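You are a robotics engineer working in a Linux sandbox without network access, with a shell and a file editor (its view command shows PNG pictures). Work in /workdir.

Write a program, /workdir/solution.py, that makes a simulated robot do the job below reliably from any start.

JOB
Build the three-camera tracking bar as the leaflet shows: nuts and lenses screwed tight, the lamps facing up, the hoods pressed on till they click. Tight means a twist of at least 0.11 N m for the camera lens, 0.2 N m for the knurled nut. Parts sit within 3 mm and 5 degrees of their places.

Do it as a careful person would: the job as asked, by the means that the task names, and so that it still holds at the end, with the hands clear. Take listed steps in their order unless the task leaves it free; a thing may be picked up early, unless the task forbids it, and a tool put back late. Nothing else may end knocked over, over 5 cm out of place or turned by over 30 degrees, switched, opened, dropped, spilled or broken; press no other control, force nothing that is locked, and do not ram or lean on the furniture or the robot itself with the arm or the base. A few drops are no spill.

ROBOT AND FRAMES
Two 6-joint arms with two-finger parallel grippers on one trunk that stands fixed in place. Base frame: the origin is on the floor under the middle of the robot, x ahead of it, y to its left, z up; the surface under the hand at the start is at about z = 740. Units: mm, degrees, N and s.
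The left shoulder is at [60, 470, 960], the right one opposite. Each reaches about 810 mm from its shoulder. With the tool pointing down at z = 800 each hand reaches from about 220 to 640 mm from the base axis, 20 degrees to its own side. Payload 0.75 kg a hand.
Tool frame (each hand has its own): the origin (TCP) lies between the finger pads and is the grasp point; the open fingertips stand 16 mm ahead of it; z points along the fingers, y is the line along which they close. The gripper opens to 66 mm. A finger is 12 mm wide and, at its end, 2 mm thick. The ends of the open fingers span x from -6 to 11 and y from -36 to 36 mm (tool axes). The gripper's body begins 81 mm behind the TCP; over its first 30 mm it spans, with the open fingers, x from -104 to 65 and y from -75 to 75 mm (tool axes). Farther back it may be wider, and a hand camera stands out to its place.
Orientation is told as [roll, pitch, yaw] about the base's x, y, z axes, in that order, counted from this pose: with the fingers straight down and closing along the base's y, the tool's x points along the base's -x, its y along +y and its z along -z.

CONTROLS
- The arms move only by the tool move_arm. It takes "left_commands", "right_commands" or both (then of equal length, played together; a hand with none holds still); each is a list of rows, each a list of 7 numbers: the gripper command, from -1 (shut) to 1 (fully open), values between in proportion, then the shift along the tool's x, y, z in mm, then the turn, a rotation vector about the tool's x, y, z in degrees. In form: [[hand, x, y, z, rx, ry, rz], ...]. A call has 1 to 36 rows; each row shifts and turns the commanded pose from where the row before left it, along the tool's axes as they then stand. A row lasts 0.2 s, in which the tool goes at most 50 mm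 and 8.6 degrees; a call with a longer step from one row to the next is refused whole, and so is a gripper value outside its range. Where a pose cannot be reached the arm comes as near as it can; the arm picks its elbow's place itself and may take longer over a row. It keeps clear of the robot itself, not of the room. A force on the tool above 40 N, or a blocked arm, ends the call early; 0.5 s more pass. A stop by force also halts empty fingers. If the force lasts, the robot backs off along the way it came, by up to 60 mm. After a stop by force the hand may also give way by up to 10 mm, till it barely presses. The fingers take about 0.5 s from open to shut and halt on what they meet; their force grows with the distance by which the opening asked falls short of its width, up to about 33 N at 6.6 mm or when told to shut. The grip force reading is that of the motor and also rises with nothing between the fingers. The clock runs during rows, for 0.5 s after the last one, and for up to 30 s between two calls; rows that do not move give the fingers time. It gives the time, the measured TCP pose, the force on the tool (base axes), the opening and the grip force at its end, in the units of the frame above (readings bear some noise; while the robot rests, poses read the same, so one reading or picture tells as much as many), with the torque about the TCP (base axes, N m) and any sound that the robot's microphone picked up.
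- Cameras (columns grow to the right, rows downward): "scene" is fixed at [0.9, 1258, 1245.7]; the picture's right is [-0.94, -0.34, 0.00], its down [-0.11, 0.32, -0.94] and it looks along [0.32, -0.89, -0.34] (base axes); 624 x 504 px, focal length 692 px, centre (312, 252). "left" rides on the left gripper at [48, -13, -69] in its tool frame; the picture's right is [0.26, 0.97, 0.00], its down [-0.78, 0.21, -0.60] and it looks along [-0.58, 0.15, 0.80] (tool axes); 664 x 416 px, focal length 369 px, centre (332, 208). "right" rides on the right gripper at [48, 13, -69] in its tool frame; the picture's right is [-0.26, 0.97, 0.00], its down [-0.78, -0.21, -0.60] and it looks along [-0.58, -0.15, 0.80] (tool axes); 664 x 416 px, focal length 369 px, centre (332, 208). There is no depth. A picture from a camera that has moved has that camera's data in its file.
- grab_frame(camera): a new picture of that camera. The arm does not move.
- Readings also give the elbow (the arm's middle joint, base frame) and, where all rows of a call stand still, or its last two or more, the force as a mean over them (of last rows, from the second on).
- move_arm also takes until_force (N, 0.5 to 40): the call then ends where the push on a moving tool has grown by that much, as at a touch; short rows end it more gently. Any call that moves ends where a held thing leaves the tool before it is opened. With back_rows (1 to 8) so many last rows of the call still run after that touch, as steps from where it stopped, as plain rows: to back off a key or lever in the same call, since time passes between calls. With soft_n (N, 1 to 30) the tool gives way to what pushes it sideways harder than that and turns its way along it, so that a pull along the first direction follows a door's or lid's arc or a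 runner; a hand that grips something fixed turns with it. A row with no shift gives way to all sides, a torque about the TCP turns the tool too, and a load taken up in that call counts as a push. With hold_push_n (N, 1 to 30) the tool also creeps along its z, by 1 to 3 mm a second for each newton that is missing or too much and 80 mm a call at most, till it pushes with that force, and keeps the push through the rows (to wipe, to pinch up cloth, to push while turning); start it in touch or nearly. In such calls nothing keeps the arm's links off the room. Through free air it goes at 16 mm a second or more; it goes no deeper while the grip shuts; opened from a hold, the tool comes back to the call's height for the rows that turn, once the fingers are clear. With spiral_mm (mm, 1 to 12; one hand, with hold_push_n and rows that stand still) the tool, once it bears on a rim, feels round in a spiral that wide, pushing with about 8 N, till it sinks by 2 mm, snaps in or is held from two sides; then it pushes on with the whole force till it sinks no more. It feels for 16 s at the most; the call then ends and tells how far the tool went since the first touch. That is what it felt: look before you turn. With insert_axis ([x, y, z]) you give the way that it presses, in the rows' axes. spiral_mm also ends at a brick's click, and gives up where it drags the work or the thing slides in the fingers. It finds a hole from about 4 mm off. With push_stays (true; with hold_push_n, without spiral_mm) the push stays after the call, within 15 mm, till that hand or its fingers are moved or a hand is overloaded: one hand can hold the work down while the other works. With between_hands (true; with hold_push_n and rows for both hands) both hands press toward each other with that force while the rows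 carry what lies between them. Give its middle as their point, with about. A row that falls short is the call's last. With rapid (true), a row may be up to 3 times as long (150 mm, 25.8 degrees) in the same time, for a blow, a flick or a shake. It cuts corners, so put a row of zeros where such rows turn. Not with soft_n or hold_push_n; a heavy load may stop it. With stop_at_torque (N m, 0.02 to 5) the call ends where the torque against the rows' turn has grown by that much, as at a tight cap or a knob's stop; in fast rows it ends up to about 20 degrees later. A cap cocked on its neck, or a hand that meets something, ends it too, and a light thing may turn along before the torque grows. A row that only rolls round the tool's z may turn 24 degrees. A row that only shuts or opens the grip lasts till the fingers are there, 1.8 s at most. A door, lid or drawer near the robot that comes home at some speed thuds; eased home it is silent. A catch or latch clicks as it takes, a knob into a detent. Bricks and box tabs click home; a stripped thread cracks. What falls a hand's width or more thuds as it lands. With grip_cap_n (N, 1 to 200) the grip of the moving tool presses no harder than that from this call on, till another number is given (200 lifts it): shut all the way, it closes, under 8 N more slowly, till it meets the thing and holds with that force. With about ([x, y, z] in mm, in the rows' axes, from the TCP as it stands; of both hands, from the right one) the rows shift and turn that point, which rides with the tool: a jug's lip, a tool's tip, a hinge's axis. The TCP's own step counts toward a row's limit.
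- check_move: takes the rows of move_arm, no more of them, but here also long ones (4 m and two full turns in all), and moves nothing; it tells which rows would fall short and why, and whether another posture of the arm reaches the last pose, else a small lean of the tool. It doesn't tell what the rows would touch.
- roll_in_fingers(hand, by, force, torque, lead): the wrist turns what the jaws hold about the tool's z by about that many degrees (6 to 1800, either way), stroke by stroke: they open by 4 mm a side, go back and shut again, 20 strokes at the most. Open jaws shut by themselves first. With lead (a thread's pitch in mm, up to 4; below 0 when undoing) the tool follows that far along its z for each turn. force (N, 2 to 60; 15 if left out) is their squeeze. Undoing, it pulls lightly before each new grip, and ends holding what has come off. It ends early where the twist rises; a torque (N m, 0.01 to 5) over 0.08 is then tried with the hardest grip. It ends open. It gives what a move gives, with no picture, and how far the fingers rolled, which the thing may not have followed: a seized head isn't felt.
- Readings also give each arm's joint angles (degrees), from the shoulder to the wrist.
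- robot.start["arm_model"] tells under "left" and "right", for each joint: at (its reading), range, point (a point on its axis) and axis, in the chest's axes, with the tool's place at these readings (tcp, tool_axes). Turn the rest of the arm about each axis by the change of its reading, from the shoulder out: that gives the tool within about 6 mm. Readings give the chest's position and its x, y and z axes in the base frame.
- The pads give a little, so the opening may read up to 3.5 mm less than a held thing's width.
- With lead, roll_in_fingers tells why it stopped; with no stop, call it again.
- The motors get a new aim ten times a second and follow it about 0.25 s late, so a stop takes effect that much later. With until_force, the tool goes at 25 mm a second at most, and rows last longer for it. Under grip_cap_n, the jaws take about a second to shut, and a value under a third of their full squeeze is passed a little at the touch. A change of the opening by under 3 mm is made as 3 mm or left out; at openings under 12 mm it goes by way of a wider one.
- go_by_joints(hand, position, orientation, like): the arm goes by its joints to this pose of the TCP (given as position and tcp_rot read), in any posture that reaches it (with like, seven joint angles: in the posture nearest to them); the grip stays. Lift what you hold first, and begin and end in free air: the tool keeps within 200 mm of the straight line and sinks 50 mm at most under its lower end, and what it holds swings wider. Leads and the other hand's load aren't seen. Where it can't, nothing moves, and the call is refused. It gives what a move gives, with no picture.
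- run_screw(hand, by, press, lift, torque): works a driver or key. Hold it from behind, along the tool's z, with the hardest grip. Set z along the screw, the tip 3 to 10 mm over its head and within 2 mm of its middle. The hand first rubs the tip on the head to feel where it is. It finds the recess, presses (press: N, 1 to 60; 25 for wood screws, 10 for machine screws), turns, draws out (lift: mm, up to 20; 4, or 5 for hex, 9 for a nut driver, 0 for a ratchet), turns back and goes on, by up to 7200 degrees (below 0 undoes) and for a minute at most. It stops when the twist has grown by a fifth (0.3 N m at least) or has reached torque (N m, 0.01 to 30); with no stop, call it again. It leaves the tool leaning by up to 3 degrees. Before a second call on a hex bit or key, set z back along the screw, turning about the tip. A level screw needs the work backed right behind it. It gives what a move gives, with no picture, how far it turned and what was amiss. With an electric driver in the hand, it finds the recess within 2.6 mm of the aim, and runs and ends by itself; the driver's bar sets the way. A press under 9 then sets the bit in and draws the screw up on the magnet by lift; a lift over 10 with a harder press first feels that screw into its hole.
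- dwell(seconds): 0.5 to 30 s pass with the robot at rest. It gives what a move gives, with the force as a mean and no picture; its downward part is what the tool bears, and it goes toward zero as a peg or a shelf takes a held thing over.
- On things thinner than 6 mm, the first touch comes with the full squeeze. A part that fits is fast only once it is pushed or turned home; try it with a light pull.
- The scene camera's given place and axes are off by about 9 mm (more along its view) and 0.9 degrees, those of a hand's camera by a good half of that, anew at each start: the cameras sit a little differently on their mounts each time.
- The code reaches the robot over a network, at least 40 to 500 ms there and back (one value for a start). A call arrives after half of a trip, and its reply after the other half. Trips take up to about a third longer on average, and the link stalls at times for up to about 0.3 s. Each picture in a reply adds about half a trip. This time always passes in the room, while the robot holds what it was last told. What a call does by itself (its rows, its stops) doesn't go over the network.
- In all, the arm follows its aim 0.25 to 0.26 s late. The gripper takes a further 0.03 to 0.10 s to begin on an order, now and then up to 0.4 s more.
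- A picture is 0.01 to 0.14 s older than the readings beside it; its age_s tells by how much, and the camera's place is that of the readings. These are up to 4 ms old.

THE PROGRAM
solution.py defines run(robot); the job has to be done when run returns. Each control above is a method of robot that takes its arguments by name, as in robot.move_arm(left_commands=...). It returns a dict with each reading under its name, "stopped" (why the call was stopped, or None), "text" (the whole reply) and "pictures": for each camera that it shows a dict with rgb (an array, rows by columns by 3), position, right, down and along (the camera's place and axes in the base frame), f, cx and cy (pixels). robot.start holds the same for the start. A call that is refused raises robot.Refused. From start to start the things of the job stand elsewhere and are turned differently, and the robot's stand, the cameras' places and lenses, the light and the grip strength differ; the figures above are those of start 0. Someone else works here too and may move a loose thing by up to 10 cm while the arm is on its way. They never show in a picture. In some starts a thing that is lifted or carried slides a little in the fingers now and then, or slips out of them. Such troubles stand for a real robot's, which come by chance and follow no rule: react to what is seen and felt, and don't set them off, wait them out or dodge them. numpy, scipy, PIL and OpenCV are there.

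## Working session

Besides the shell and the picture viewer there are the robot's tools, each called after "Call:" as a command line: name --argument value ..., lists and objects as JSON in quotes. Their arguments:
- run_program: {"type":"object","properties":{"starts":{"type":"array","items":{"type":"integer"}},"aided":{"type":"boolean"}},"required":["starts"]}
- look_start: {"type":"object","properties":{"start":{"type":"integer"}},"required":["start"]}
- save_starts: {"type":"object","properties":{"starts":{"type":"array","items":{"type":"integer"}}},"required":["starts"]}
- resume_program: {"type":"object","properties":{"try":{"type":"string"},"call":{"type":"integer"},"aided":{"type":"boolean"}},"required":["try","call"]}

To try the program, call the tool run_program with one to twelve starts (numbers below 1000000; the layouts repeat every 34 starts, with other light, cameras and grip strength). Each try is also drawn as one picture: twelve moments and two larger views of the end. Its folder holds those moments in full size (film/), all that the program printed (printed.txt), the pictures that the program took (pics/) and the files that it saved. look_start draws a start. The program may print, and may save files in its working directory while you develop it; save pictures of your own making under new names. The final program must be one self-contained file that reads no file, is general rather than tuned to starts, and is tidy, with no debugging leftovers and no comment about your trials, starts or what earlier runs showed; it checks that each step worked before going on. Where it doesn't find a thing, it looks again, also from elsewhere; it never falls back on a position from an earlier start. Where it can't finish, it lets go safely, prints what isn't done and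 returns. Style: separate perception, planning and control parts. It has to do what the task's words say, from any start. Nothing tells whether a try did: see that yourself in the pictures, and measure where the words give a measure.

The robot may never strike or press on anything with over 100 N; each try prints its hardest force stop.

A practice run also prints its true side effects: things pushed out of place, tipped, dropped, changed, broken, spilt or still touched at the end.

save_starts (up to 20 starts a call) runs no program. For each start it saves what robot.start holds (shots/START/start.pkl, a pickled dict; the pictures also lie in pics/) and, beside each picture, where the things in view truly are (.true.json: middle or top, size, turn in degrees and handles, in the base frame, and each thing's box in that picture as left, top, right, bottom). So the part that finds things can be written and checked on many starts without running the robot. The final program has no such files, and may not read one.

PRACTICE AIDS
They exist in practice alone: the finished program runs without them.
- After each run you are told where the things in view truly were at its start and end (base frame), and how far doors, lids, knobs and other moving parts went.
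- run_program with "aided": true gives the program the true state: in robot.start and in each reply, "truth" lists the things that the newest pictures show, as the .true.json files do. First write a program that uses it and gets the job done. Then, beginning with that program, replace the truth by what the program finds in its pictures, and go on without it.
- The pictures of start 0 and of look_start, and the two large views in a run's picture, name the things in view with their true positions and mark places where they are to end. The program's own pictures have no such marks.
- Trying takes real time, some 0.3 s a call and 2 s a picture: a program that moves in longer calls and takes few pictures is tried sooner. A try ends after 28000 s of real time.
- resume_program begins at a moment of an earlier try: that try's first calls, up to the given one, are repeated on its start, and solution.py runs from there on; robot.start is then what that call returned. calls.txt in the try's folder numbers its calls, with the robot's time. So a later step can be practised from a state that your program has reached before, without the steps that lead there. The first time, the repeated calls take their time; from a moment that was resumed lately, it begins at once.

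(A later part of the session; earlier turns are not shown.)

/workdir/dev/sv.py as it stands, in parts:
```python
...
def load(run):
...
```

Call:
run_program --starts '[238,239,240,241,242,243,244,245,246,247,248,249]' --aided true

```text
start 238: the program ran to its end; ended at 2322 s after 1077 calls; force stops 0; side effects: none; picture: runs/047_start238/film.png
truly, at the start (base frame, mm): tracker chassis middle [424.0, 107.0, 770.0], turned -91.0 degrees; tracker cover middle [542.0, 121.0, 758.0], turned 87.0 degrees; tracker camera middle [404.0, 373.0, 758.0], turned -39.0 degrees; lamp ring middle [590.0, -131.0, 745.0], turned 26.0 degrees; tracker camera middle [615.0, 406.0, 758.0], turned -26.0 degrees; lamp ring middle [282.0, -210.0, 745.0], turned 139.0 degrees; tracker camera middle [643.0, 161.0, 758.0], turned 141.0 degrees; lamp ring middle [421.0, -179.0, 745.0], turned -154.0 degrees; camera lens middle [515.0, 409.0, 754.0], turned -10.0 degrees; lens hood middle [327.0, -50.0, 758.0], turned 59.0 degrees; camera lens middle [327.0, 534.0, 754.0], turned 178.0 degrees; lens hood middle [522.0, -312.0, 758.0], turned 26.0 degrees; camera lens middle [324.0, 156.0, 754.0], turned -124.0 degrees; lens hood middle [385.0, -335.0, 758.0], turned -90.0 degrees; knurled nut middle [299.0, 30.0, 748.0], turned 46.0 degrees; knurled nut middle [341.0, 329.0, 748.0], turned -160.0 degrees
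truly, at the end (base frame, mm): tracker chassis middle [419.0, 111.0, 770.0], turned -91.0 degrees; tracker cover middle [419.0, 111.0, 769.0], turned 90.0 degrees; lamp ring middle [419.0, 111.0, 789.0], turned 112.0 degrees; tracker camera middle [419.0, 111.0, 769.0], turned 179.0 degrees; camera lens middle [419.0, 111.0, 798.0], turned 138.0 degrees; lens hood middle [420.0, 271.0, 802.0], turned 122.0 degrees; camera lens middle [420.0, 271.0, 798.0], turned -128.0 degrees; lens hood middle [418.0, -49.0, 802.0], turned 12.0 degrees; lens hood middle [419.0, 111.0, 802.0], turned -3.0 degrees; knurled nut middle [420.0, 191.0, 792.0], turned 88.0 degrees; knurled nut middle [419.0, 31.0, 792.0], turned -163.0 degrees
Trying anew: the camera is not seen where it should be.
The tracking bar is built.

start 239: the program ran to its end; ended at 2086 s after 1059 calls; force stops 0; side effects: none; picture: runs/047_start239/film.png
truly, at the start (base frame, mm): tracker chassis middle [430.0, -24.0, 770.0], turned -91.0 degrees; tracker cover middle [533.0, 4.0, 758.0], turned 93.0 degrees; tracker camera middle [294.0, 303.0, 758.0], turned 65.0 degrees; lamp ring middle [340.0, -247.0, 745.0], turned -158.0 degrees; tracker camera middle [685.0, 317.0, 758.0], turned 69.0 degrees; lamp ring middle [290.0, -92.0, 745.0], turned 21.0 degrees; tracker camera middle [514.0, 350.0, 758.0], turned 77.0 degrees; lamp ring middle [329.0, -458.0, 745.0], turned 159.0 degrees; camera lens middle [348.0, 164.0, 754.0], turned -177.0 degrees; lens hood middle [621.0, -133.0, 758.0], turned 94.0 degrees; camera lens middle [397.0, 375.0, 754.0], turned -71.0 degrees; lens hood middle [603.0, -468.0, 758.0], turned -46.0 degrees; camera lens middle [402.0,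 239.0, 754.0], turned -166.0 degrees; lens hood middle [371.0, -343.0, 758.0], turned -180.0 degrees; knurled nut middle [327.0, 28.0, 748.0], turned 32.0 degrees; knurled nut middle [604.0, 140.0, 748.0], turned -89.0 degrees
truly, at the end (base frame, mm): tracker chassis middle [424.0, -21.0, 770.0], turned -90.0 degrees; tracker cover middle [424.0, -20.0, 769.0], turned 90.0 degrees; tracker camera middle [424.0, 139.0, 769.0], turned 89.0 degrees; lamp ring middle [424.0, 140.0, 789.0], turned 96.0 degrees; camera lens middle [424.0, -181.0, 798.0], turned 40.0 degrees; lens hood middle [424.0, 140.0, 802.0], turned -177.0 degrees; camera lens middle [424.0, 139.0, 798.0], turned 134.0 degrees; lens hood middle [424.0, -20.0, 802.0], turned -47.0 degrees; camera lens middle [424.0, -20.0, 798.0], turned 19.0 degrees; lens hood middle [424.0, -180.0, 802.0], turned 143.0 degrees; knurled nut middle [424.0, -101.0, 792.0], turned -59.0 degrees; knurled nut middle [424.0, 59.0, 792.0], turned -91.0 degrees
The tracking bar is built.

start 240: the program ran to its end; ended at 2058 s after 1101 calls; force stops 0; side effects: none; picture: runs/047_start240/film.png
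truly, at the start (base frame, mm): tracker chassis middle [455.0, -57.0, 770.0], turned -95.0 degrees; tracker cover middle [555.0, -50.0, 758.0], turned -90.0 degrees; tracker camera middle [283.0, 220.0, 758.0], turned 180.0 degrees; lamp ring middle [320.0, -294.0, 745.0], turned -156.0 degrees; tracker camera middle [675.0, 205.0, 758.0], turned -179.0 degrees; lamp ring middle [314.0, -165.0, 745.0], turned -58.0 degrees; tracker camera middle [462.0, 283.0, 758.0], turned 131.0 degrees; lamp ring middle [495.0, -541.0, 745.0], turned 177.0 degrees; camera lens middle [346.0, 429.0, 754.0], turned -119.0 degrees; lens hood middle [378.0, -428.0, 758.0], turned -35.0 degrees; camera lens middle [465.0, 208.0, 754.0], turned 37.0 degrees; lens hood middle [404.0, -314.0, 758.0], turned -93.0 degrees; camera lens middle [535.0, 225.0, 754.0], turned 106.0 degrees; lens hood middle [509.0, -342.0, 758.0], turned -46.0 degrees; knurled nut middle [311.0, 89.0, 748.0], turned 1.0 degrees; knurled nut middle [631.0, 133.0, 748.0], turned -100.0 degrees
truly, at the end (base frame, mm): tracker chassis middle [436.0, -44.0, 770.0], turned -90.0 degrees; tracker cover middle [436.0, -44.0, 769.0], turned -90.0 degrees; tracker camera middle [437.0, 117.0, 769.0], turned 180.0 degrees; lamp ring middle [437.0, 117.0, 789.0], turned 16.0 degrees; camera lens middle [437.0, 117.0, 798.0], turned -139.0 degrees; lens hood middle [437.0, 116.0, 802.0], turned -3.0 degrees; lens hood middle [436.0, -44.0, 802.0], turned -62.0 degrees; knurled nut middle [437.0, 36.0, 792.0], turned -94.0 degrees
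Trying anew: the camera is not seen where it should be.
The tracking bar is built.

start 241: the program ran to its end; ended at 2667 s after 1233 calls; force stops 0; side effects: none; picture: runs/047_start241/film.png
truly, at the start (base frame, mm): tracker chassis middle [459.0, 32.0, 770.0], turned -91.0 degrees; tracker cover middle [551.0, 30.0, 758.0], turned -89.0 degrees; tracker camera middle [576.0, 362.0, 758.0], turned 145.0 degrees; lamp ring middle [346.0, -263.0, 745.0], turned 83.0 degrees; tracker camera middle [311.0, 25.0, 758.0], turned -66.0 degrees; lamp ring middle [345.0, -193.0, 745.0], turned 98.0 degrees; tracker camera middle [288.0, 318.0, 758.0], turned 86.0 degrees; lamp ring middle [364.0, -93.0, 745.0], turned -179.0 degrees; camera lens middle [377.0, 114.0, 754.0], turned 42.0 degrees; lens hood middle [463.0, -399.0, 758.0], turned -76.0 degrees; camera lens middle [441.0, 455.0, 754.0], turned 14.0 degrees; lens hood middle [569.0, -392.0, 758.0], turned 172.0 degrees; camera lens middle [354.0, 219.0, 754.0], turned 151.0 degrees; lens hood middle [343.0, -373.0, 758.0], turned 11.0 degrees; knurled nut middle [295.0, 208.0, 748.0], turned 159.0 degrees; knurled nut middle [653.0, -161.0, 748.0], turned 45.0 degrees
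truly, at the end (base frame, mm): tracker chassis middle [425.0, 32.0, 770.0], turned -87.0 degrees; tracker cover middle [424.0, 32.0, 769.0], turned -87.0 degrees; tracker camera middle [425.0, 32.0, 769.0], turned -177.0 degrees; lamp ring middle [433.0, -128.0, 789.0], turned 53.0 degrees; lamp ring middle [425.0, 32.0, 789.0], turned 118.0 degrees; lens hood middle [424.0, 32.0, 802.0], turned -46.0 degrees; camera lens middle [425.0, 32.0, 798.0], turned -146.0 degrees; lens hood middle [433.0, -127.0, 802.0], turned 157.0 degrees; camera lens middle [434.0, -128.0, 798.0], turned -125.0 degrees; lens hood middle [415.0, 192.0, 802.0], turned 115.0 degrees; knurled nut middle [429.0, -48.0, 792.0], turned 155.0 degrees; knurled nut middle [420.0, 112.0, 792.0], turned 83.0 degrees
Trying anew: the lens is not seen where it should be.
Trying anew: the lens is not seen where it should be.
Trying anew: the chassis is not seen where it should be.
Trying anew: the open fingers did not get down round the part.
The tracking bar is built.

start 242: the program ran to its end; ended at 1991 s after 1073 calls; force stops 0; side effects: none; picture: runs/047_start242/film.png
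truly, at the start (base frame, mm): tracker chassis middle [440.0, -58.0, 770.0], turned 94.0 degrees; tracker cover middle [570.0, -98.0, 758.0], turned -93.0 degrees; tracker camera middle [280.0, 52.0, 758.0], turned 62.0 degrees; lamp ring middle [284.0, -352.0, 745.0], turned -24.0 degrees; tracker camera middle [405.0, 203.0, 758.0], turned -83.0 degrees; lamp ring middle [658.0, -378.0, 745.0], turned -172.0 degrees; tracker camera middle [532.0, 155.0, 758.0], turned -87.0 degrees; lamp ring middle [502.0, -472.0, 745.0], turned 43.0 degrees; camera lens middle [295.0, 153.0, 754.0], turned -9.0 degrees; lens hood middle [540.0, -371.0, 758.0], turned -161.0 degrees; camera lens middle [286.0, -84.0, 754.0], turned 89.0 degrees; lens hood middle [420.0, -607.0, 758.0], turned -3.0 degrees; camera lens middle [459.0, 237.0, 754.0], turned -85.0 degrees; lens hood middle [301.0, -528.0, 758.0], turned -75.0 degrees; knurled nut middle [454.0, -379.0, 748.0], turned 152.0 degrees; knurled nut middle [421.0, -313.0, 748.0], turned 138.0 degrees
truly, at the end (base frame, mm): tracker chassis middle [428.0, -40.0, 770.0], turned 89.0 degrees; tracker cover middle [428.0, -39.0, 769.0], turned -91.0 degrees; lamp ring middle [430.0, 121.0, 789.0], turned 66.0 degrees; tracker camera middle [431.0, 121.0, 769.0], turned -91.0 degrees; lens hood middle [431.0, 121.0, 802.0], turned -58.0 degrees; camera lens middle [431.0, 121.0, 798.0], turned -145.0 degrees; knurled nut middle [430.0, 40.0, 792.0], turned 124.0 degrees
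Trying anew: stopped in row 6 (left hand): the held thing left the tool; the commanded pose is now the measured one.
While getting the left hand clear: the camera has slipped out of the fingers.
The tracking bar is built.

start 243: the program ran to its end; ended at 2058 s after 1111 calls; force stops 0; side effects: none; picture: runs/047_start243/film.png
truly, at the start (base frame, mm): tracker chassis middle [480.0, 50.0, 770.0], turned -90.0 degrees; tracker cover middle [598.0, 129.0, 758.0], turned 87.0 degrees; tracker camera middle [583.0, 389.0, 758.0], turned 6.0 degrees; lamp ring middle [315.0, -216.0, 745.0], turned 109.0 degrees; tracker camera middle [341.0, 41.0, 758.0], turned 57.0 degrees; lamp ring middle [429.0, -253.0, 745.0], turned 32.0 degrees; tracker camera middle [400.0, 197.0, 758.0], turned 167.0 degrees; lamp ring middle [371.0, -354.0, 745.0], turned -30.0 degrees; camera lens middle [306.0, 287.0, 754.0], turned -180.0 degrees; lens hood middle [382.0, -125.0, 758.0], turned -147.0 degrees; camera lens middle [672.0, 94.0, 754.0], turned -86.0 degrees; lens hood middle [637.0, -151.0, 758.0], turned 169.0 degrees; camera lens middle [419.0, 341.0, 754.0], turned 33.0 degrees; lens hood middle [612.0, -323.0, 758.0], turned 130.0 degrees; knurled nut middle [367.0, 117.0, 748.0], turned 69.0 degrees; knurled nut middle [362.0, 285.0, 748.0], turned -94.0 degrees
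truly, at the end (base frame, mm): tracker chassis middle [445.0, 35.0, 770.0], turned -94.0 degrees; tracker cover middle [445.0, 36.0, 769.0], turned 86.0 degrees; tracker camera middle [445.0, 35.0, 769.0], turned -4.0 degrees; lamp ring middle [445.0, 35.0, 789.0], turned 46.0 degrees; camera lens middle [435.0, -125.0, 798.0], turned -173.0 degrees; lens hood middle [445.0, 36.0, 802.0], turned -141.0 degrees; camera lens middle [445.0, 35.0, 798.0], turned 138.0 degrees; lens hood middle [455.0, 195.0, 802.0], turned -102.0 degrees; camera lens middle [455.0, 195.0, 798.0], turned -145.0 degrees; lens hood middle [435.0, -124.0, 802.0], turned 114.0 degrees; knurled nut middle [440.0, -45.0, 792.0], turned 51.0 degrees; knurled nut middle [450.0, 115.0, 792.0], turned -98.0 degrees
Trying anew: the camera is not seen where it should be.
Trying anew: the lens is not seen where it should be.
The tracking bar is built.

start 244: the program ran to its end; ended at 2369 s after 1103 calls; force stops 0; side effects: none; picture: runs/047_start244/film.png
truly, at the start (base frame, mm): tracker chassis middle [469.0, 35.0, 770.0], turned -89.0 degrees; tracker cover middle [622.0, 32.0, 758.0], turned -81.0 degrees; tracker camera middle [362.0, 494.0, 758.0], turned 92.0 degrees; lamp ring middle [340.0, -206.0, 745.0], turned -59.0 degrees; tracker camera middle [462.0, 381.0, 758.0], turned 14.0 degrees; lamp ring middle [546.0, -260.0, 745.0], turned 85.0 degrees; tracker camera middle [323.0, 294.0, 758.0], turned -47.0 degrees; lamp ring middle [563.0, -358.0, 745.0], turned -77.0 degrees; camera lens middle [482.0, 305.0, 754.0], turned -156.0 degrees; lens hood middle [357.0, -317.0, 758.0], turned 24.0 degrees; camera lens middle [558.0, 348.0, 754.0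], turned -11.0 degrees; lens hood middle [730.0, -240.0, 758.0], turned 35.0 degrees; camera lens middle [616.0, 288.0, 754.0], turned 156.0 degrees; lens hood middle [651.0, -403.0, 758.0], turned 45.0 degrees; knurled nut middle [349.0, -96.0, 748.0], turned 118.0 degrees; knurled nut middle [370.0, 47.0, 748.0], turned 123.0 degrees
truly, at the end (base frame, mm): tracker chassis middle [436.0, 36.0, 770.0], turned -91.0 degrees; tracker cover middle [435.0, 36.0, 769.0], turned -91.0 degrees; tracker camera middle [436.0, 36.0, 769.0], turned -1.0 degrees; lamp ring middle [435.0, 35.0, 789.0], turned 98.0 degrees; lamp ring middle [433.0, -124.0, 789.0], turned -103.0 degrees; lens hood middle [438.0, 196.0, 802.0], turned 113.0 degrees; camera lens middle [438.0, 196.0, 798.0], turned 164.0 degrees; lens hood middle [433.0, -124.0, 802.0], turned 53.0 degrees; camera lens middle [436.0, 36.0, 798.0], turned 153.0 degrees; lens hood middle [435.0, 36.0, 802.0], turned 98.0 degrees; knurled nut middle [435.0, -44.0, 792.0], turned 40.0 degrees; knurled nut middle [437.0, 116.0, 792.0], turned 95.0 degrees
Trying anew: stopped in row 7 (left hand): the held thing left the tool; the commanded pose is now the measured one.
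While getting the left hand clear: the camera has slipped out of the fingers.
Trying anew: the camera is not seen where it should be.
Trying anew: the lens is not seen where it should be.
The tracking bar is built.

start 245: the program ran to its end; ended at 2332 s after 1053 calls; force stops 0; side effects: none; picture: runs/047_start245/film.png
truly, at the start (base frame, mm): tracker chassis middle [446.0, 2.0, 770.0], turned -88.0 degrees; tracker cover middle [580.0, -20.0, 758.0], turned -80.0 degrees; tracker camera middle [432.0, 291.0, 758.0], turned -6.0 degrees; lamp ring middle [376.0, -279.0, 745.0], turned 67.0 degrees; tracker camera middle [493.0, 358.0, 758.0], turned 99.0 degrees; lamp ring middle [362.0, 16.0, 745.0], turned 179.0 degrees; tracker camera middle [351.0, 169.0, 758.0], turned -111.0 degrees; lamp ring middle [332.0, -397.0, 745.0], turned 57.0 degrees; camera lens middle [564.0, 411.0, 754.0], turned 148.0 degrees; lens hood middle [527.0, -346.0, 758.0], turned 97.0 degrees; camera lens middle [535.0, 266.0, 754.0], turned 143.0 degrees; lens hood middle [620.0, -296.0, 758.0], turned 141.0 degrees; camera lens middle [346.0, 318.0, 754.0], turned -21.0 degrees; lens hood middle [323.0, -483.0, 758.0], turned -109.0 degrees; knurled nut middle [295.0, -12.0, 748.0], turned 74.0 degrees
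truly, at the end (base frame, mm): tracker chassis middle [425.0, -36.0, 770.0], turned -88.0 degrees; tracker cover middle [425.0, -37.0, 769.0], turned -88.0 degrees; tracker camera middle [418.0, 124.0, 769.0], turned 92.0 degrees; lamp ring middle [418.0, 123.0, 789.0], turned 178.0 degrees; camera lens middle [425.0, -36.0, 798.0], turned 37.0 degrees; lens hood middle [418.0, 123.0, 802.0], turned -164.0 degrees; camera lens middle [432.0, -197.0, 798.0], turned 19.0 degrees; lens hood middle [425.0, -37.0, 802.0], turned 124.0 degrees; camera lens middle [418.0, 124.0, 798.0], turned 144.0 degrees; lens hood middle [432.0, -197.0, 802.0], turned -110.0 degrees; knurled nut middle [422.0, 44.0, 792.0], turned 107.0 degrees; knurled nut middle [429.0, -116.0, 792.0], turned 90.0 degrees
Trying anew: the lamp ring is not seen where it should be.
The tracking bar is built.

start 246: the program ran to its end; ended at 2037 s after 1080 calls; force stops 0; side effects: none; picture: runs/047_start246/film.png
truly, at the start (base frame, mm): tracker chassis middle [454.0, 7.0, 770.0], turned -95.0 degrees; tracker cover middle [555.0, 0.0, 758.0], turned -90.0 degrees; tracker camera middle [362.0, 303.0, 758.0], turned 36.0 degrees; lamp ring middle [639.0, -296.0, 745.0], turned 104.0 degrees; tracker camera middle [359.0, 153.0, 758.0], turned -151.0 degrees; lamp ring middle [370.0, -352.0, 745.0], turned 145.0 degrees; tracker camera middle [340.0, -14.0, 758.0], turned -2.0 degrees; lamp ring middle [498.0, -433.0, 745.0], turned -174.0 degrees; camera lens middle [402.0, 453.0, 754.0], turned 53.0 degrees; lens hood middle [340.0, -223.0, 758.0], turned 91.0 degrees; camera lens middle [443.0, 291.0, 754.0], turned -124.0 degrees; lens hood middle [329.0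, -114.0, 758.0], turned -87.0 degrees; camera lens middle [550.0, 328.0, 754.0], turned -150.0 degrees; lens hood middle [468.0, -313.0, 758.0], turned -23.0 degrees; knurled nut middle [539.0, 246.0, 748.0], turned -14.0 degrees; knurled nut middle [642.0, -168.0, 748.0], turned 111.0 degrees
truly, at the end (base frame, mm): tracker chassis middle [438.0, 46.0, 770.0], turned -91.0 degrees; tracker cover middle [439.0, 47.0, 769.0], turned -91.0 degrees; lamp ring middle [438.0, 46.0, 789.0], turned 179.0 degrees; tracker camera middle [439.0, 47.0, 769.0], turned -91.0 degrees; camera lens middle [441.0, 207.0, 798.0], turned -159.0 degrees; lens hood middle [439.0, 47.0, 802.0], turned 77.0 degrees; lens hood middle [442.0, 207.0, 802.0], turned -26.0 degrees; camera lens middle [439.0, 47.0, 798.0], turned 150.0 degrees; knurled nut middle [440.0, 126.0, 792.0], turned -19.0 degrees; knurled nut middle [437.0, -34.0, 792.0], turned 64.0 degrees
Trying anew: the camera is not seen where it should be.
Trying anew: the lens is not seen where it should be.
The tracking bar is built.

start 247: the program ran to its end; ended at 2032 s after 1063 calls; force stops 0; side effects: none; picture: runs/047_start247/film.png
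truly, at the start (base frame, mm): tracker chassis middle [485.0, -125.0, 770.0], turned 84.0 degrees; tracker cover middle [618.0, -154.0, 758.0], turned -87.0 degrees; tracker camera middle [351.0, 295.0, 758.0], turned 21.0 degrees; lamp ring middle [415.0, -522.0, 745.0], turned -47.0 degrees; tracker camera middle [608.0, 215.0, 758.0], turned -138.0 degrees; lamp ring middle [340.0, -470.0, 745.0], turned -22.0 degrees; tracker camera middle [326.0, 91.0, 758.0], turned -12.0 degrees; lamp ring middle [639.0, -452.0, 745.0], turned -45.0 degrees; camera lens middle [446.0, 294.0, 754.0], turned 60.0 degrees; lens hood middle [367.0, -239.0, 758.0], turned 50.0 degrees; camera lens middle [555.0, 309.0, 754.0], turned -121.0 degrees; lens hood middle [593.0, -544.0, 758.0], turned 158.0 degrees; camera lens middle [671.0, 242.0, 754.0], turned 152.0 degrees; lens hood middle [437.0, -425.0, 758.0], turned -169.0 degrees; knurled nut middle [440.0, 175.0, 748.0], turned -156.0 degrees; knurled nut middle [326.0, -10.0, 748.0], turned -39.0 degrees
truly, at the end (base frame, mm): tracker chassis middle [430.0, -121.0, 770.0], turned 90.0 degrees; tracker cover middle [430.0, -121.0, 769.0], turned -89.0 degrees; lamp ring middle [428.0, 38.0, 789.0], turned -5.0 degrees; lamp ring middle [430.0, -121.0, 789.0], turned -43.0 degrees; camera lens middle [432.0, -282.0, 798.0], turned 39.0 degrees; lens hood middle [431.0, -281.0, 802.0], turned 3.0 degrees; camera lens middle [430.0, -122.0, 798.0], turned 32.0 degrees; lens hood middle [430.0, -121.0, 802.0], turned 157.0 degrees; camera lens middle [429.0, 38.0, 798.0], turned -166.0 degrees; lens hood middle [428.0, 39.0, 802.0], turned -109.0 degrees; knurled nut middle [430.0, -41.0, 792.0], turned -173.0 degrees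; knurled nut middle [431.0, -201.0, 792.0], turned -116.0 degrees
Trying anew: the camera is not seen where it should be.
Trying anew: stopped in row 10 (left hand): the held thing left the tool; the commanded pose is now the measured one.
While getting the left hand clear: the camera has slipped out of the fingers.
The tracking bar is built.

start 248: the program ran to its end; ended at 3969 s after 1652 calls; force stops 0; side effects: none; picture: runs/047_start248/film.png
truly, at the start (base frame, mm): tracker chassis middle [453.0, -36.0, 770.0], turned -93.0 degrees; tracker cover middle [596.0, -70.0, 758.0], turned -94.0 degrees; tracker camera middle [610.0, 188.0, 758.0], turned 145.0 degrees; lamp ring middle [446.0, -536.0, 745.0], turned 108.0 degrees; tracker camera middle [469.0, 270.0, 758.0], turned -113.0 degrees; lamp ring middle [320.0, -344.0, 745.0], turned -154.0 degrees; tracker camera middle [357.0, -52.0, 758.0], turned 41.0 degrees; lamp ring middle [368.0, -483.0, 745.0], turned 55.0 degrees; camera lens middle [314.0, 93.0, 754.0], turned 151.0 degrees; lens hood middle [474.0, -338.0, 758.0], turned -17.0 degrees; camera lens middle [384.0, 292.0, 754.0], turned -5.0 degrees; lens hood middle [323.0, -156.0, 758.0], turned -107.0 degrees; camera lens middle [358.0, 405.0, 754.0], turned 32.0 degrees; lens hood middle [524.0, -434.0, 758.0], turned -147.0 degrees; knurled nut middle [367.0, 198.0, 748.0], turned -84.0 degrees; knurled nut middle [301.0, 167.0, 748.0], turned 117.0 degrees
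truly, at the end (base frame, mm): tracker chassis middle [438.0, -32.0, 770.0], turned -89.0 degrees; tracker cover middle [438.0, -33.0, 769.0], turned -89.0 degrees; tracker camera middle [435.0, 128.0, 769.0], turned -180.0 degrees; lamp ring middle [446.0, -536.0, 745.0], turned 108.0 degrees; lamp ring middle [320.0, -344.0, 745.0], turned -154.0 degrees; lamp ring middle [368.0, -483.0, 745.0], turned 55.0 degrees; lens hood middle [474.0, -338.0, 758.0], turned -17.0 degrees; camera lens middle [441.0, -192.0, 798.0], turned 38.0 degrees; lens hood middle [321.0, -159.0, 758.0], turned -109.0 degrees; camera lens middle [438.0, -32.0, 798.0], turned 21.0 degrees; lens hood middle [524.0, -434.0, 758.0], turned -147.0 degrees; knurled nut middle [437.0, 48.0, 792.0], turned -59.0 degrees; knurled nut middle [440.0, -112.0, 792.0], turned -28.0 degrees
Trying anew: stopped in row 7 (right hand): the held thing left the tool; the commanded pose is now the measured one.
While getting the right hand clear: the cover has slipped out of the fingers.
Trying anew: stopped in row 7 (right hand): the held thing left the tool; the commanded pose is now the measured one.
While getting the right hand clear: the nut has slipped out of the fingers.
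Trying anew: the nut lies otherwise than planned for.
Trying anew: the nut lies otherwise than planned for.
Trying anew: stopped in row 6 (right hand): the held thing left the tool; the commanded pose is now the measured one.
While getting the right hand clear: the nut has slipped out of the fingers.
Giving up: no lens is found.
Not fitted: lens, lamp ring, lamp ring, lamp ring, hood, hood, hood.

start 249: the program ran to its end; ended at 2159 s after 1042 calls; force stops 0; side effects: none; picture: runs/047_start249/film.png
truly, at the start (base frame, mm): tracker chassis middle [425.0, 45.0, 770.0], turned -92.0 degrees; tracker cover middle [553.0, -17.0, 758.0], turned 97.0 degrees; tracker camera middle [562.0, 459.0, 758.0], turned 108.0 degrees; lamp ring middle [318.0, -94.0, 745.0], turned -27.0 degrees; tracker camera middle [307.0, 171.0, 758.0], turned -127.0 degrees; lamp ring middle [384.0, -413.0, 745.0], turned 55.0 degrees; tracker camera middle [530.0, 382.0, 758.0], turned -118.0 degrees; lamp ring middle [402.0, -229.0, 745.0], turned -129.0 degrees; camera lens middle [608.0, 289.0, 754.0], turned -132.0 degrees; lens hood middle [607.0, -427.0, 758.0], turned 132.0 degrees; camera lens middle [453.0, 369.0, 754.0], turned -149.0 degrees; lens hood middle [558.0, -326.0, 758.0], turned -112.0 degrees; camera lens middle [688.0, 326.0, 754.0], turned -85.0 degrees; lens hood middle [296.0, -347.0, 758.0], turned 130.0 degrees; knurled nut middle [271.0, -7.0, 748.0], turned 147.0 degrees
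truly, at the end (base frame, mm): tracker chassis middle [425.0, 44.0, 770.0], turned -92.0 degrees; tracker cover middle [425.0, 44.0, 769.0], turned 89.0 degrees; tracker camera middle [425.0, 43.0, 769.0], turned 88.0 degrees; lamp ring middle [424.0, 43.0, 789.0], turned -118.0 degrees; camera lens middle [429.0, 204.0, 798.0], turned 94.0 degrees; lens hood middle [421.0, -116.0, 802.0], turned 131.0 degrees; camera lens middle [425.0, 43.0, 798.0], turned 80.0 degrees; lens hood middle [425.0, 44.0, 802.0], turned -82.0 degrees; camera lens middle [420.0, -116.0, 798.0], turned -101.0 degrees; lens hood middle [429.0, 204.0, 802.0], turned -141.0 degrees; knurled nut middle [427.0, 123.0, 792.0], turned -160.0 degrees; knurled nut middle [423.0, -36.0, 792.0], turned 70.0 degrees
The tracking bar is built.
```

```bash
cd /workdir; grep -n "lens" runs/047_start248/out.txt | grep -v "^[0-9]*:== call.*step lens" | cut -c1-200 | head -40; grep -n "== call" runs/047_start248/out.txt | tail -3
```

```text
11:== call 22 t 42 real 80 step camera x3 missing ['hood', 'lamp ring', 'lens', 'nut']
13:== call 25 t 59 real 95 step camera x3 missing ['hood', 'lamp ring', 'lens', 'nut']
17:== call 28 t 64 real 102 step camera x3 missing ['lamp ring', 'lens', 'nut']
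18:    + new lens s0.00 [312.4  85.1 753.9] y150.2 t90.0 |T [314.0, 93.0, 754.0] y151.0 t90
19:    + new lens s0.00 [360.5 398.3 753.8] y31.0 t90.0 |T [358.0, 405.0, 754.0] y32.0 t90
20:    + new lens s0.00 [385.2 284.4 753.6] y-6.5 t90.1 |T [384.0, 292.0, 754.0] y-5.0 t90
162:    - gone lens(stale) s0.00 [312.4  85.1 753.9] y150.2 t90.0 |T [166.0, -43.0, 60.0] y-148.0 t90
165:== call 227 t 424 real 592 step nut x2 missing ['lens']
167:== call 229 t 433 real 603 step nut x2 missing ['lens']
169:== call 232 t 444 real 614 step nut x2 missing ['lens']
171:== call 235 t 451 real 625 step nut x2 missing ['lens']
173:== call 237 t 457 real 637 step nut x2 missing ['lens']
175:== call 240 t 466 real 649 step nut x2 missing ['lens']
177:== call 242 t 473 real 660 step nut x2 missing ['lens']
179:== call 245 t 483 real 672 step nut x2 missing ['lens']
181:== call 248 t 492 real 684 step nut x2 missing ['lens']
183:== call 251 t 504 real 696 step nut x2 missing ['lens']
185:== call 254 t 514 real 708 step nut x2 missing ['lens']
187:== call 256 t 518 real 714 step nut x2 missing ['lens']
189:== call 258 t 524 real 723 step nut x2 missing ['lens']
191:== call 261 t 536 real 736 step nut x2 missing ['lens']
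193:== call 263 t 541 real 745 step nut x2 missing ['lens']
195:== call 266 t 551 real 756 step nut x2 missing ['lens']
201:== call 269 t 560 real 766 step nut x2 missing ['lens']
203:== call 271 t 564 real 773 step nut x2 missing ['lens']
205:== call 274 t 571 real 782 step nut x2 missing ['lens']
211:== call 277 t 579 real 791 step nut x2 missing ['lens']
213:== call 279 t 583 real 798 step nut x2 missing ['lens']
215:== call 282 t 592 real 810 step nut x2 missing ['lens']
217:== call 284 t 600 real 820 step nut x2 missing ['lens']
219:== call 287 t 608 real 829 step nut x2 missing ['lens']
221:== call 290 t 614 real 837 step nut x2 missing ['lens']
223:== call 292 t 619 real 844 step nut x2 missing ['lens']
225:== call 295 t 628 real 853 step nut x2 missing ['lens']
227:== call 297 t 633 real 861 step nut x2 missing ['lens']
229:== call 300 t 642 real 870 step nut x2 missing ['lens']
231:== call 302 t 646 real 876 step nut x2 missing ['lens']
240:== call 319 t 682 real 919 step nut x2 missing ['lens']
246:== call 322 t 692 real 929 step nut x2 missing ['lens']
248:== call 325 t 699 real 938 step nut x2 missing ['lens']
1199:== call 1646 t 3952 real 5498 step lens x1 missing ['lens']
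1201:== call 1648 t 3958 real 5503 step lens x1 missing ['lens']
1205:== call 1651 t 3965 real 5509 step lens x1 missing ['lens']
```

View /workdir/runs/047_start248/film.png

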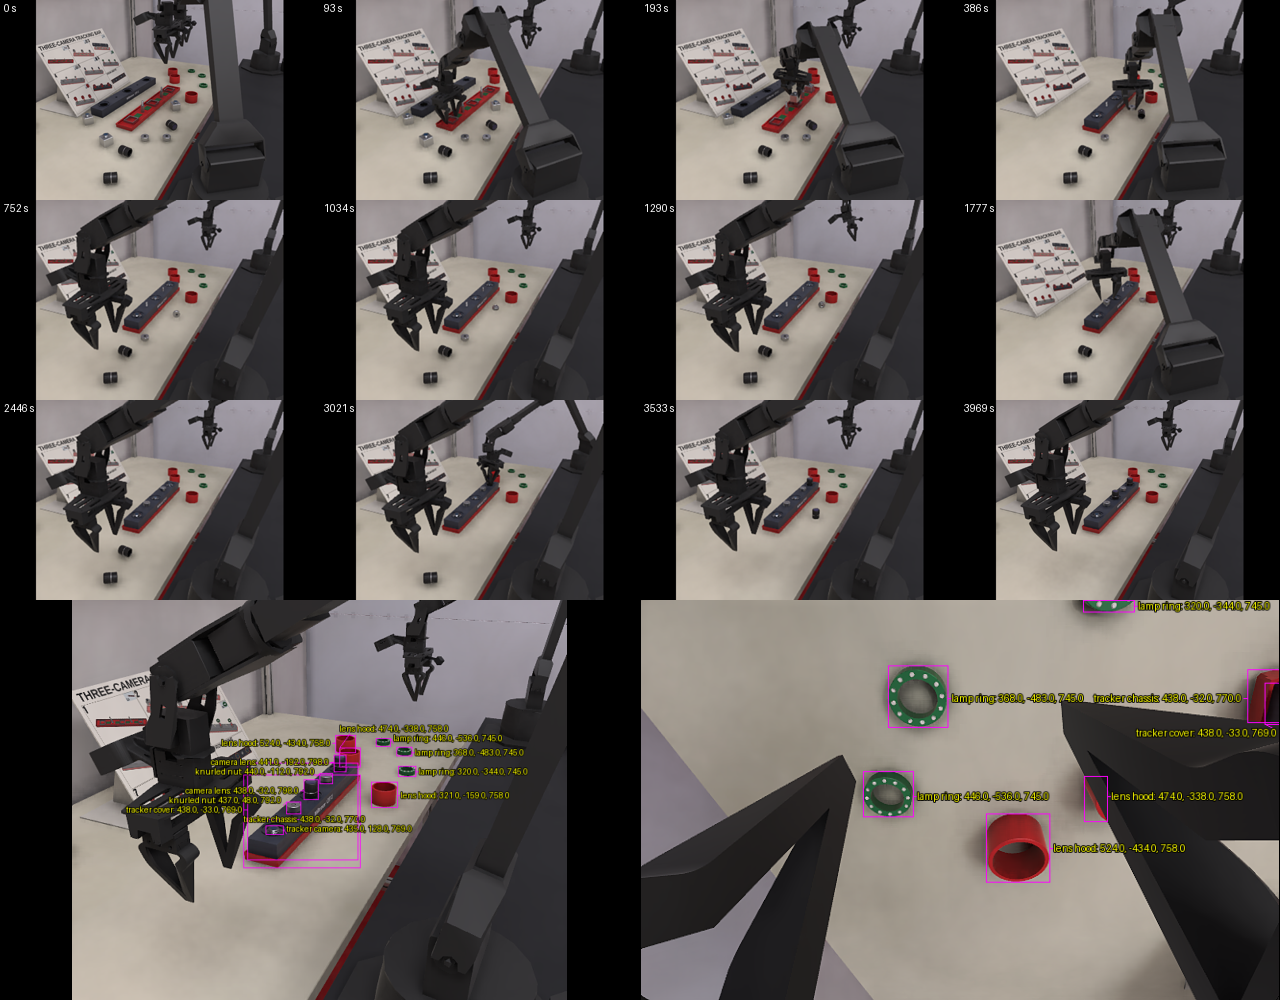

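```bash
cd /workdir && sed -n 108,164p runs/047_start248/out.txt | cut -c1-235 | grep -v "settle\|rel \[" ; python - <<'EOF'
import pickle,glob,re
for f in sorted(glob.glob('/workdir/runs/047_start248/looks/s*.pkl'),key=lambda f:int(re.findall(r's(\d+)\.pkl',f)[0])):
    n=int(re.findall(r's(\d+)\.pkl',f)[0])
    if 130<n<232:
        shot,tr=pickle.load(open(f,'rb'))
        print(n,[(t['name'].split()[-1],t['centre'],t['yaw'],t['tilt']) for t in tr if t['name'].split()[-1]=='cover' or t['name'].split()[-1]=='lens' and t['centre'][1]<200])
EOF
```

```text
      sink True [ 148.6 -174.1   39.5] F [-11.    8.9   3. ]
    taken open 28.7 off [ 0.8 -0.2  2. ] F [-9.7  8.3  3.4]
    look 154 l 
== call 154 t 277 real 392 step cover x1 missing []
  MOVE right cover [566.7 -98.7 755.3] lean 30 twist 0 yaw -269 -> ('slot', 0) [435.8 -39.6 767.8] yaw -269
    look 157 r cover s0.90 [565.2 -97.8 758. ] y90.3 t0.5 |T [568.0, -90.0, 758.0] y-89.0 t0
      sink True [ -62.7 -124.9   21.9] F [14.5  7.9 -5. ]
    taken open 57.7 off [4.5 2.7 5.4] F [15.7  8.5  0.4]
    look 166 l chassis s0.94 [434.8 -39.2 747. ] y90.5 t0.1 |T [438.0, -32.0, 770.0] y-89.0 t0
      !! 167 [] stopped in row 7 (right hand): the held thing left the tool; the commanded pose is now the measured 
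  SETBACK <run_path>.Setback: stopped in row 7 (right hand): the held thing left the tool; the commanded pose is now the measured one
== call 167 t 308 real 440 step cover x1 missing ['cover']
    + new cover s0.00 [ 543.5 -105.3  754.1] y90.3 t0.1 |T [550.0, -98.0, 758.0] y-89.0 t0
    look 170 r 
== call 170 t 316 real 451 step cover x1 missing []
  MOVE right cover [ 543.5 -105.3  754.1] lean 20 twist 0 yaw -270 -> ('slot', 0) [434.8 -39.2 767. ] yaw -269
    look 172 r cover s0.92 [ 546.9 -105.9  757.4] y90.3 t0.4 |T [550.0, -98.0, 758.0] y-89.0 t0
      sink True [ -65.8 -109.9   28.8] F [-9.7 -6.8  2.5]
    taken open 57.7 off [-0.6 -0.9  0.1] F [5.2 1.7 3.7]
    look 179 l chassis s0.94 [434.8 -39.3 746.8] y90.5 t0.1 |T [438.0, -32.0, 770.0] y-89.0 t0
    look 181 l chassis s0.93 [434.6 -39.5 746.7] y90.5 t0.0 |T [438.0, -32.0, 770.0] y-89.0 t0 ; cover s0.97 [434.1 -40.2 832.7] y90.8 t0.4 |T [438.0, -33.0, 835.0] y-88.0 t1
    look 187 l chassis s0.98 [434.7 -39.  747.5] y90.5 t0.1 |T [438.0, -32.0, 770.0] y-89.0 t0 ; cover s0.91 [435.4 -39.4 792.6] y90.4 t0.1 |T [439.0, -32.0, 795.0] y-89.0 t0
      sink True [-0.4 -0.5 36.1] [-0.4  1.  31.7] [ 0.6  0.1 29.9] [ 0.8 -0.1 26.9] F [-2.2 -1.7 -1.5]
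      sink True [ 0.8 -0.1 26.9] [-1.4  0.9 16.6] [ 0.3  0.3 12.1] F [-2.8 -2.7 -1.1]
      press 4 [ 0.3  0.3 12.1] -> [ 0.1  0.1 10.7] F [1.7 1.9 3.4]
    look 194 l chassis s0.96 [434.6 -39.2 747.1] y90.5 t0.1 |T [438.0, -32.0, 770.0] y-89.0 t0 ; cover s0.97 [434.7 -39.3 766.7] y90.9 t0.7 |T [438.0, -32.0, 769.0] y-88.0 t0
    look 198 l chassis s0.96 [434.5 -39.2 747.2] y90.5 t0.1 |T [438.0, -32.0, 770.0] y-89.0 t0 ; cover s0.95 [434.6 -40.  766.7] y90.8 t0.1 |T [438.0, -33.0, 769.0] y-88.0 t0
== call 198 t 362 real 519 step cover x1 missing []
== call 198 t 362 real 519 step nut x2 missing []
  MOVE left nut [300.3 160.  748.2] lean 0 twist 0 yaw -45 -> down [345.3  -0.  748. ] yaw -60
    look 201 l nut s0.00 [301.1 161.2 748. ] y4.9 t0.1 |T [301.0, 167.0, 748.0] y117.0 t0
      sink True [200.8 131.4  24. ] [202.5 132.4  19.1] F [-2.8  1.8  2.7]
    taken open 25.2 off [1.7 0.8 2.5] F [-1.9  1.5  2.6]
    look 208 l nut s0.90 [346.7  -0.4 773.6] y-9.8 t1.2 |T [350.0, 5.0, 774.0] y103.0 t1
      press 3 [39.1 86.6  0.6] -> [38.7 86.4  0.6] F [-2.   3.8  8.6]
      !! 213 ['heard: thud, thud'] 
    look 214 l 
== call 214 t 395 real 552 step nut x2 missing []
  MOVE right nut [345.9  -0.8 747.5] lean 0 twist 0 yaw 60 -> ('slot', -80.0) [ 434.8 -119.2  798.3] yaw 0
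    look 217 r nut s0.00 [347.3  -1.8 747.2] y-10.2 t0.0 |T [349.0, 5.0, 748.0] y102.0 t0
      sink True [41.6 86.8 21.9] [42.5 86.  20.6] F [-5.8 -9.1  3.4]
    taken open 25.5 off [ 0.4  0.1 -0.6] F [-1.9 -4.2  3.8]
      !! 225 [] stopped in row 7 (right hand): the held thing left the tool; the commanded pose is now the measured 
  SETBACK <run_path>.Setback: stopped in row 7 (right hand): the held thing left the tool; the commanded pose is now the measured one
== call 225 t 420 real 580 step nut x2 missing ['nut']
    - gone lens(stale) s0.00 [312.4  85.1 753.9] y150.2 t90.0 |T [166.0, -43.0, 60.0] y-148.0 t90
    + new nut s0.00 [363.2   2.5 750. ] y34.3 t89.3 |T [367.0, 8.0, 754.0] y124.0 t90
    look 227 r 
139 [('cover', [596.0, -70.0, 758.0], -94.0, 0), ('lens', [314.0, 93.0, 754.0], 151.0, 90)]
143 [('cover', [596.0, -70.0, 758.0], -94.0, 0), ('lens', [314.0, 93.0, 754.0], 151.0, 90)]
145 [('cover', [596.0, -70.0, 758.0], -94.0, 0), ('lens', [314.0, 93.0, 754.0], 151.0, 90)]
154 [('cover', [568.0, -90.0, 758.0], -89.0, 0), ('lens', [314.0, 93.0, 754.0], 151.0, 90)]
157 [('cover', [568.0, -90.0, 758.0], -89.0, 0), ('lens', [314.0, 93.0, 754.0], 151.0, 90)]
166 [('cover', [559.0, -94.0, 775.0], -88.0, 1), ('lens', [314.0, 93.0, 754.0], 151.0, 90)]
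170 [('cover', [550.0, -98.0, 758.0], -89.0, 0), ('lens', [314.0, 93.0, 754.0], 151.0, 90)]
172 [('cover', [550.0, -98.0, 758.0], -89.0, 0), ('lens', [314.0, 93.0, 754.0], 151.0, 90)]
179 [('cover', [548.0, -100.0, 775.0], -89.0, 1), ('lens', [314.0, 93.0, 754.0], 151.0, 90)]
181 [('cover', [438.0, -33.0, 835.0], -88.0, 1), ('lens', [314.0, 93.0, 754.0], 151.0, 90)]
187 [('cover', [439.0, -32.0, 795.0], -89.0, 0), ('lens', [314.0, 93.0, 754.0], 151.0, 90)]
194 [('cover', [438.0, -32.0, 769.0], -88.0, 0), ('lens', [314.0, 93.0, 754.0], 151.0, 90)]
198 [('cover', [438.0, -33.0, 769.0], -88.0, 0), ('lens', [314.0, 93.0, 754.0], 151.0, 90)]
201 [('cover', [438.0, -33.0, 769.0], -88.0, 0), ('lens', [311.0, -1.0, 754.0], 21.0, 90)]
208 [('cover', [438.0, -33.0, 769.0], -88.0, 0), ('lens', [311.0, -1.0, 754.0], 21.0, 90)]
214 [('cover', [438.0, -33.0, 769.0], -88.0, 0), ('lens', [166.0, -43.0, 60.0], -148.0, 90)]
217 [('cover', [438.0, -33.0, 769.0], -88.0, 0), ('lens', [166.0, -43.0, 60.0], -148.0, 90)]
227 [('cover', [438.0, -33.0, 769.0], -88.0, 0), ('lens', [166.0, -43.0, 60.0], -148.0, 90)]
229 [('cover', [438.0, -33.0, 769.0], -88.0, 0), ('lens', [166.0, -43.0, 60.0], -148.0, 90)]
```

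```bash
cd /workdir && python - <<'EOF'
import cv2,numpy as np
a=[cv2.imread(f'runs/047_start248/d{n:04d}.jpg') for n in (201,208)]
cv2.imwrite('view/m.png',np.hstack(a))
EOF
cat dev/lab.py | head -40; awk '$1>=205 && $1<=214' runs/047_start248/joints.txt | cut -c1-200
```

```text
"offline access to saved job states"
import sys,pickle,json,glob,os,time;sys.path.insert(0,os.environ.get('SRC','/workdir/src'))
from j_job import *
import j_job
from PIL import Image
np.set_printoptions(precision=1,suppress=True,linewidth=220)
SH={k.name:k for k in (CHASSIS,COVER,*SMALL_KINDS)};SH.update({k.name+'.s':k.shape for k in list(SH.values())})
class U(pickle.Unpickler):
    def persistent_load(s,k): return None if k=='robot' else getattr(j_job,k[6:]) if k.startswith('class ') else SH[k]
def state(run,n,d='state'): return U(open(f'/workdir/runs/{run}/{d}/{n}.pkl','rb')).load()
def shot(path):
    s=json.load(open(path+'.json'));s['rgb']=np.array(Image.open(path+'.png').convert('RGB'));return s
def picture(arm,s):
    arm.joints=arm.chain.nearest(camera_pose(s)@inverse(arm.calibration.given_mount),arm.posture(camera_pose(s)@inverse(arm.calibration.given_mount)))
    return Picture(s,arm.pose@arm.calibration.mount,finger_hulls(arm.pose,arm.opening))
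def overlay(s,pic,items,name,k=2,crop=None):
    im=cv2.resize(s['rgb'][...,::-1],None,fx=k,fy=k,interpolation=cv2.INTER_CUBIC);back=inverse(pic.pose)
    for shape,pose,hid in items:
        e=Edges(pic,shape,back@pose,[(a,back@b) for a,b in hid])
        if not len(e.pixels): continue
        o,c=e.match(3)
        for p,ok in zip(e.pixels,(abs(o)<1.3)&(c>.3)): cv2.circle(im,tuple(np.round(((p+.5)*k-.5)*16).astype(int)),20,(0,255,255) if ok else (255,0,255),-1,cv2.LINE_AA,4)
    if crop: im=im[crop[1]*k:crop[3]*k,crop[0]*k:crop[2]*k]
    cv2.imwrite(name,im)
def looked(run,n):
    "job, arm, needed, shot, picture of a logged look (state from just before it)"
    job,arm,needed=state(run,n,'looks');s,truth=pickle.load(open(f'/workdir/runs/{run}/looks/s{n}.pkl','rb'))
    class R:
        def grab_frame(_,camera): return {'pictures':{camera:s}}
    job.rig.robot=R();job.truth=truth
    return job,arm,needed,s
def rebuilt(job):
    "the bar's composite shape anew, after the shapes have changed"
    w=job.world;w.bar.shape=chassis_shape();w.__dict__.setdefault('open_slots',[]);w.__dict__.setdefault('disturbed',set());job.planner.__dict__.setdefault('used_spots',[]);[(s.__dict__.setdefault('turned',0),s.__dict__.setdefault('slack',3),s.__dict__.setdefault('filled',0),s.__dict__.setdefault('leeway',7)) for s in sum(job.steps,[])]
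    for p in w.parts: p.shape=p.kind.shape
    for slot in w.fitted: w.bar.shape.include(slot.kind.shape,np.array([slot.x,0,slot.seat]))
    return job
def replay(run,n):
    job,arm,needed,s=looked(run,n);rebuilt(job);fits=[]
    import f_world,i_skills,e_finding
205 l make.take.close                  n5 q [ 51.25  30.05 110.88  -0.94  40.66   3.74] lead [ 0.1   0.34 -0.02 -0.13 -0.09  0.34] p [302.9 160.5 757.7] F [-1.9  1.5  2.6] o 25.2
206 l make.make.glide                  n7 q [ 51.32  26.13 110.72  -0.97  45.25   3.68] lead [ 0.04 -0.94 -0.43 -0.12 -0.09  0.25] p [301.3 161.6 785.3] F [ 0.  -0.3 -6.4] o 25.2
207 l put_down.travel.go               n21 q [58.26 52.49 59.68 -2.05 69.66 -3.25] lead [ 0.45  0.35  0.52  0.24 -0.34 -0.27] p [348.3  -1.  783.4] F [-1.9  3.1  1.9] o 25.2
209 l make.put_down.glide              n9 q [58.29 54.9  60.22 -2.   66.81 -3.34] lead [ 0.3   0.32  0.71  0.35 -0.61 -0.2 ] p [347.4  -0.4 757.5] F [-2.   4.6  5.9] o 25.2
210 l put_down.press.ease_to           n5 q [58.3  54.92 60.18 -1.99 66.73 -3.43] lead [-0.    1.06  0.65 -0.    0.08  0.1 ] p [347.6  -0.8 757.5] F [-2.   3.8  8.6] o 25.2
211 l put_down.let_go.relax            n2 q [58.31 54.9  60.23 -1.99 66.71 -3.42] lead [-0.02  0.02 -0.05 -0.    0.02 -0.02] p [347.4  -0.8 757.5] F [-3.7  4.5  1.5] o 25.2
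212 l put_down.let_go.open_to          n3 q [58.27 54.84 60.3  -2.11 66.68 -3.51] lead [ 0.03  0.08 -0.12  0.11  0.05  0.08] p [348.   -0.3 757.7] F [-2.4  4.  -0.1] o 46.2
213 l put_down.let_go.glide            n7 q [58.3  51.52 59.05 -2.19 72.05 -3.44] lead [ 0.02 -1.5  -0.02  0.18 -0.23 -0.  ] p [347.3   0.8 795.9] F [ 0.5  0.5 -4.5] o 46.2
```

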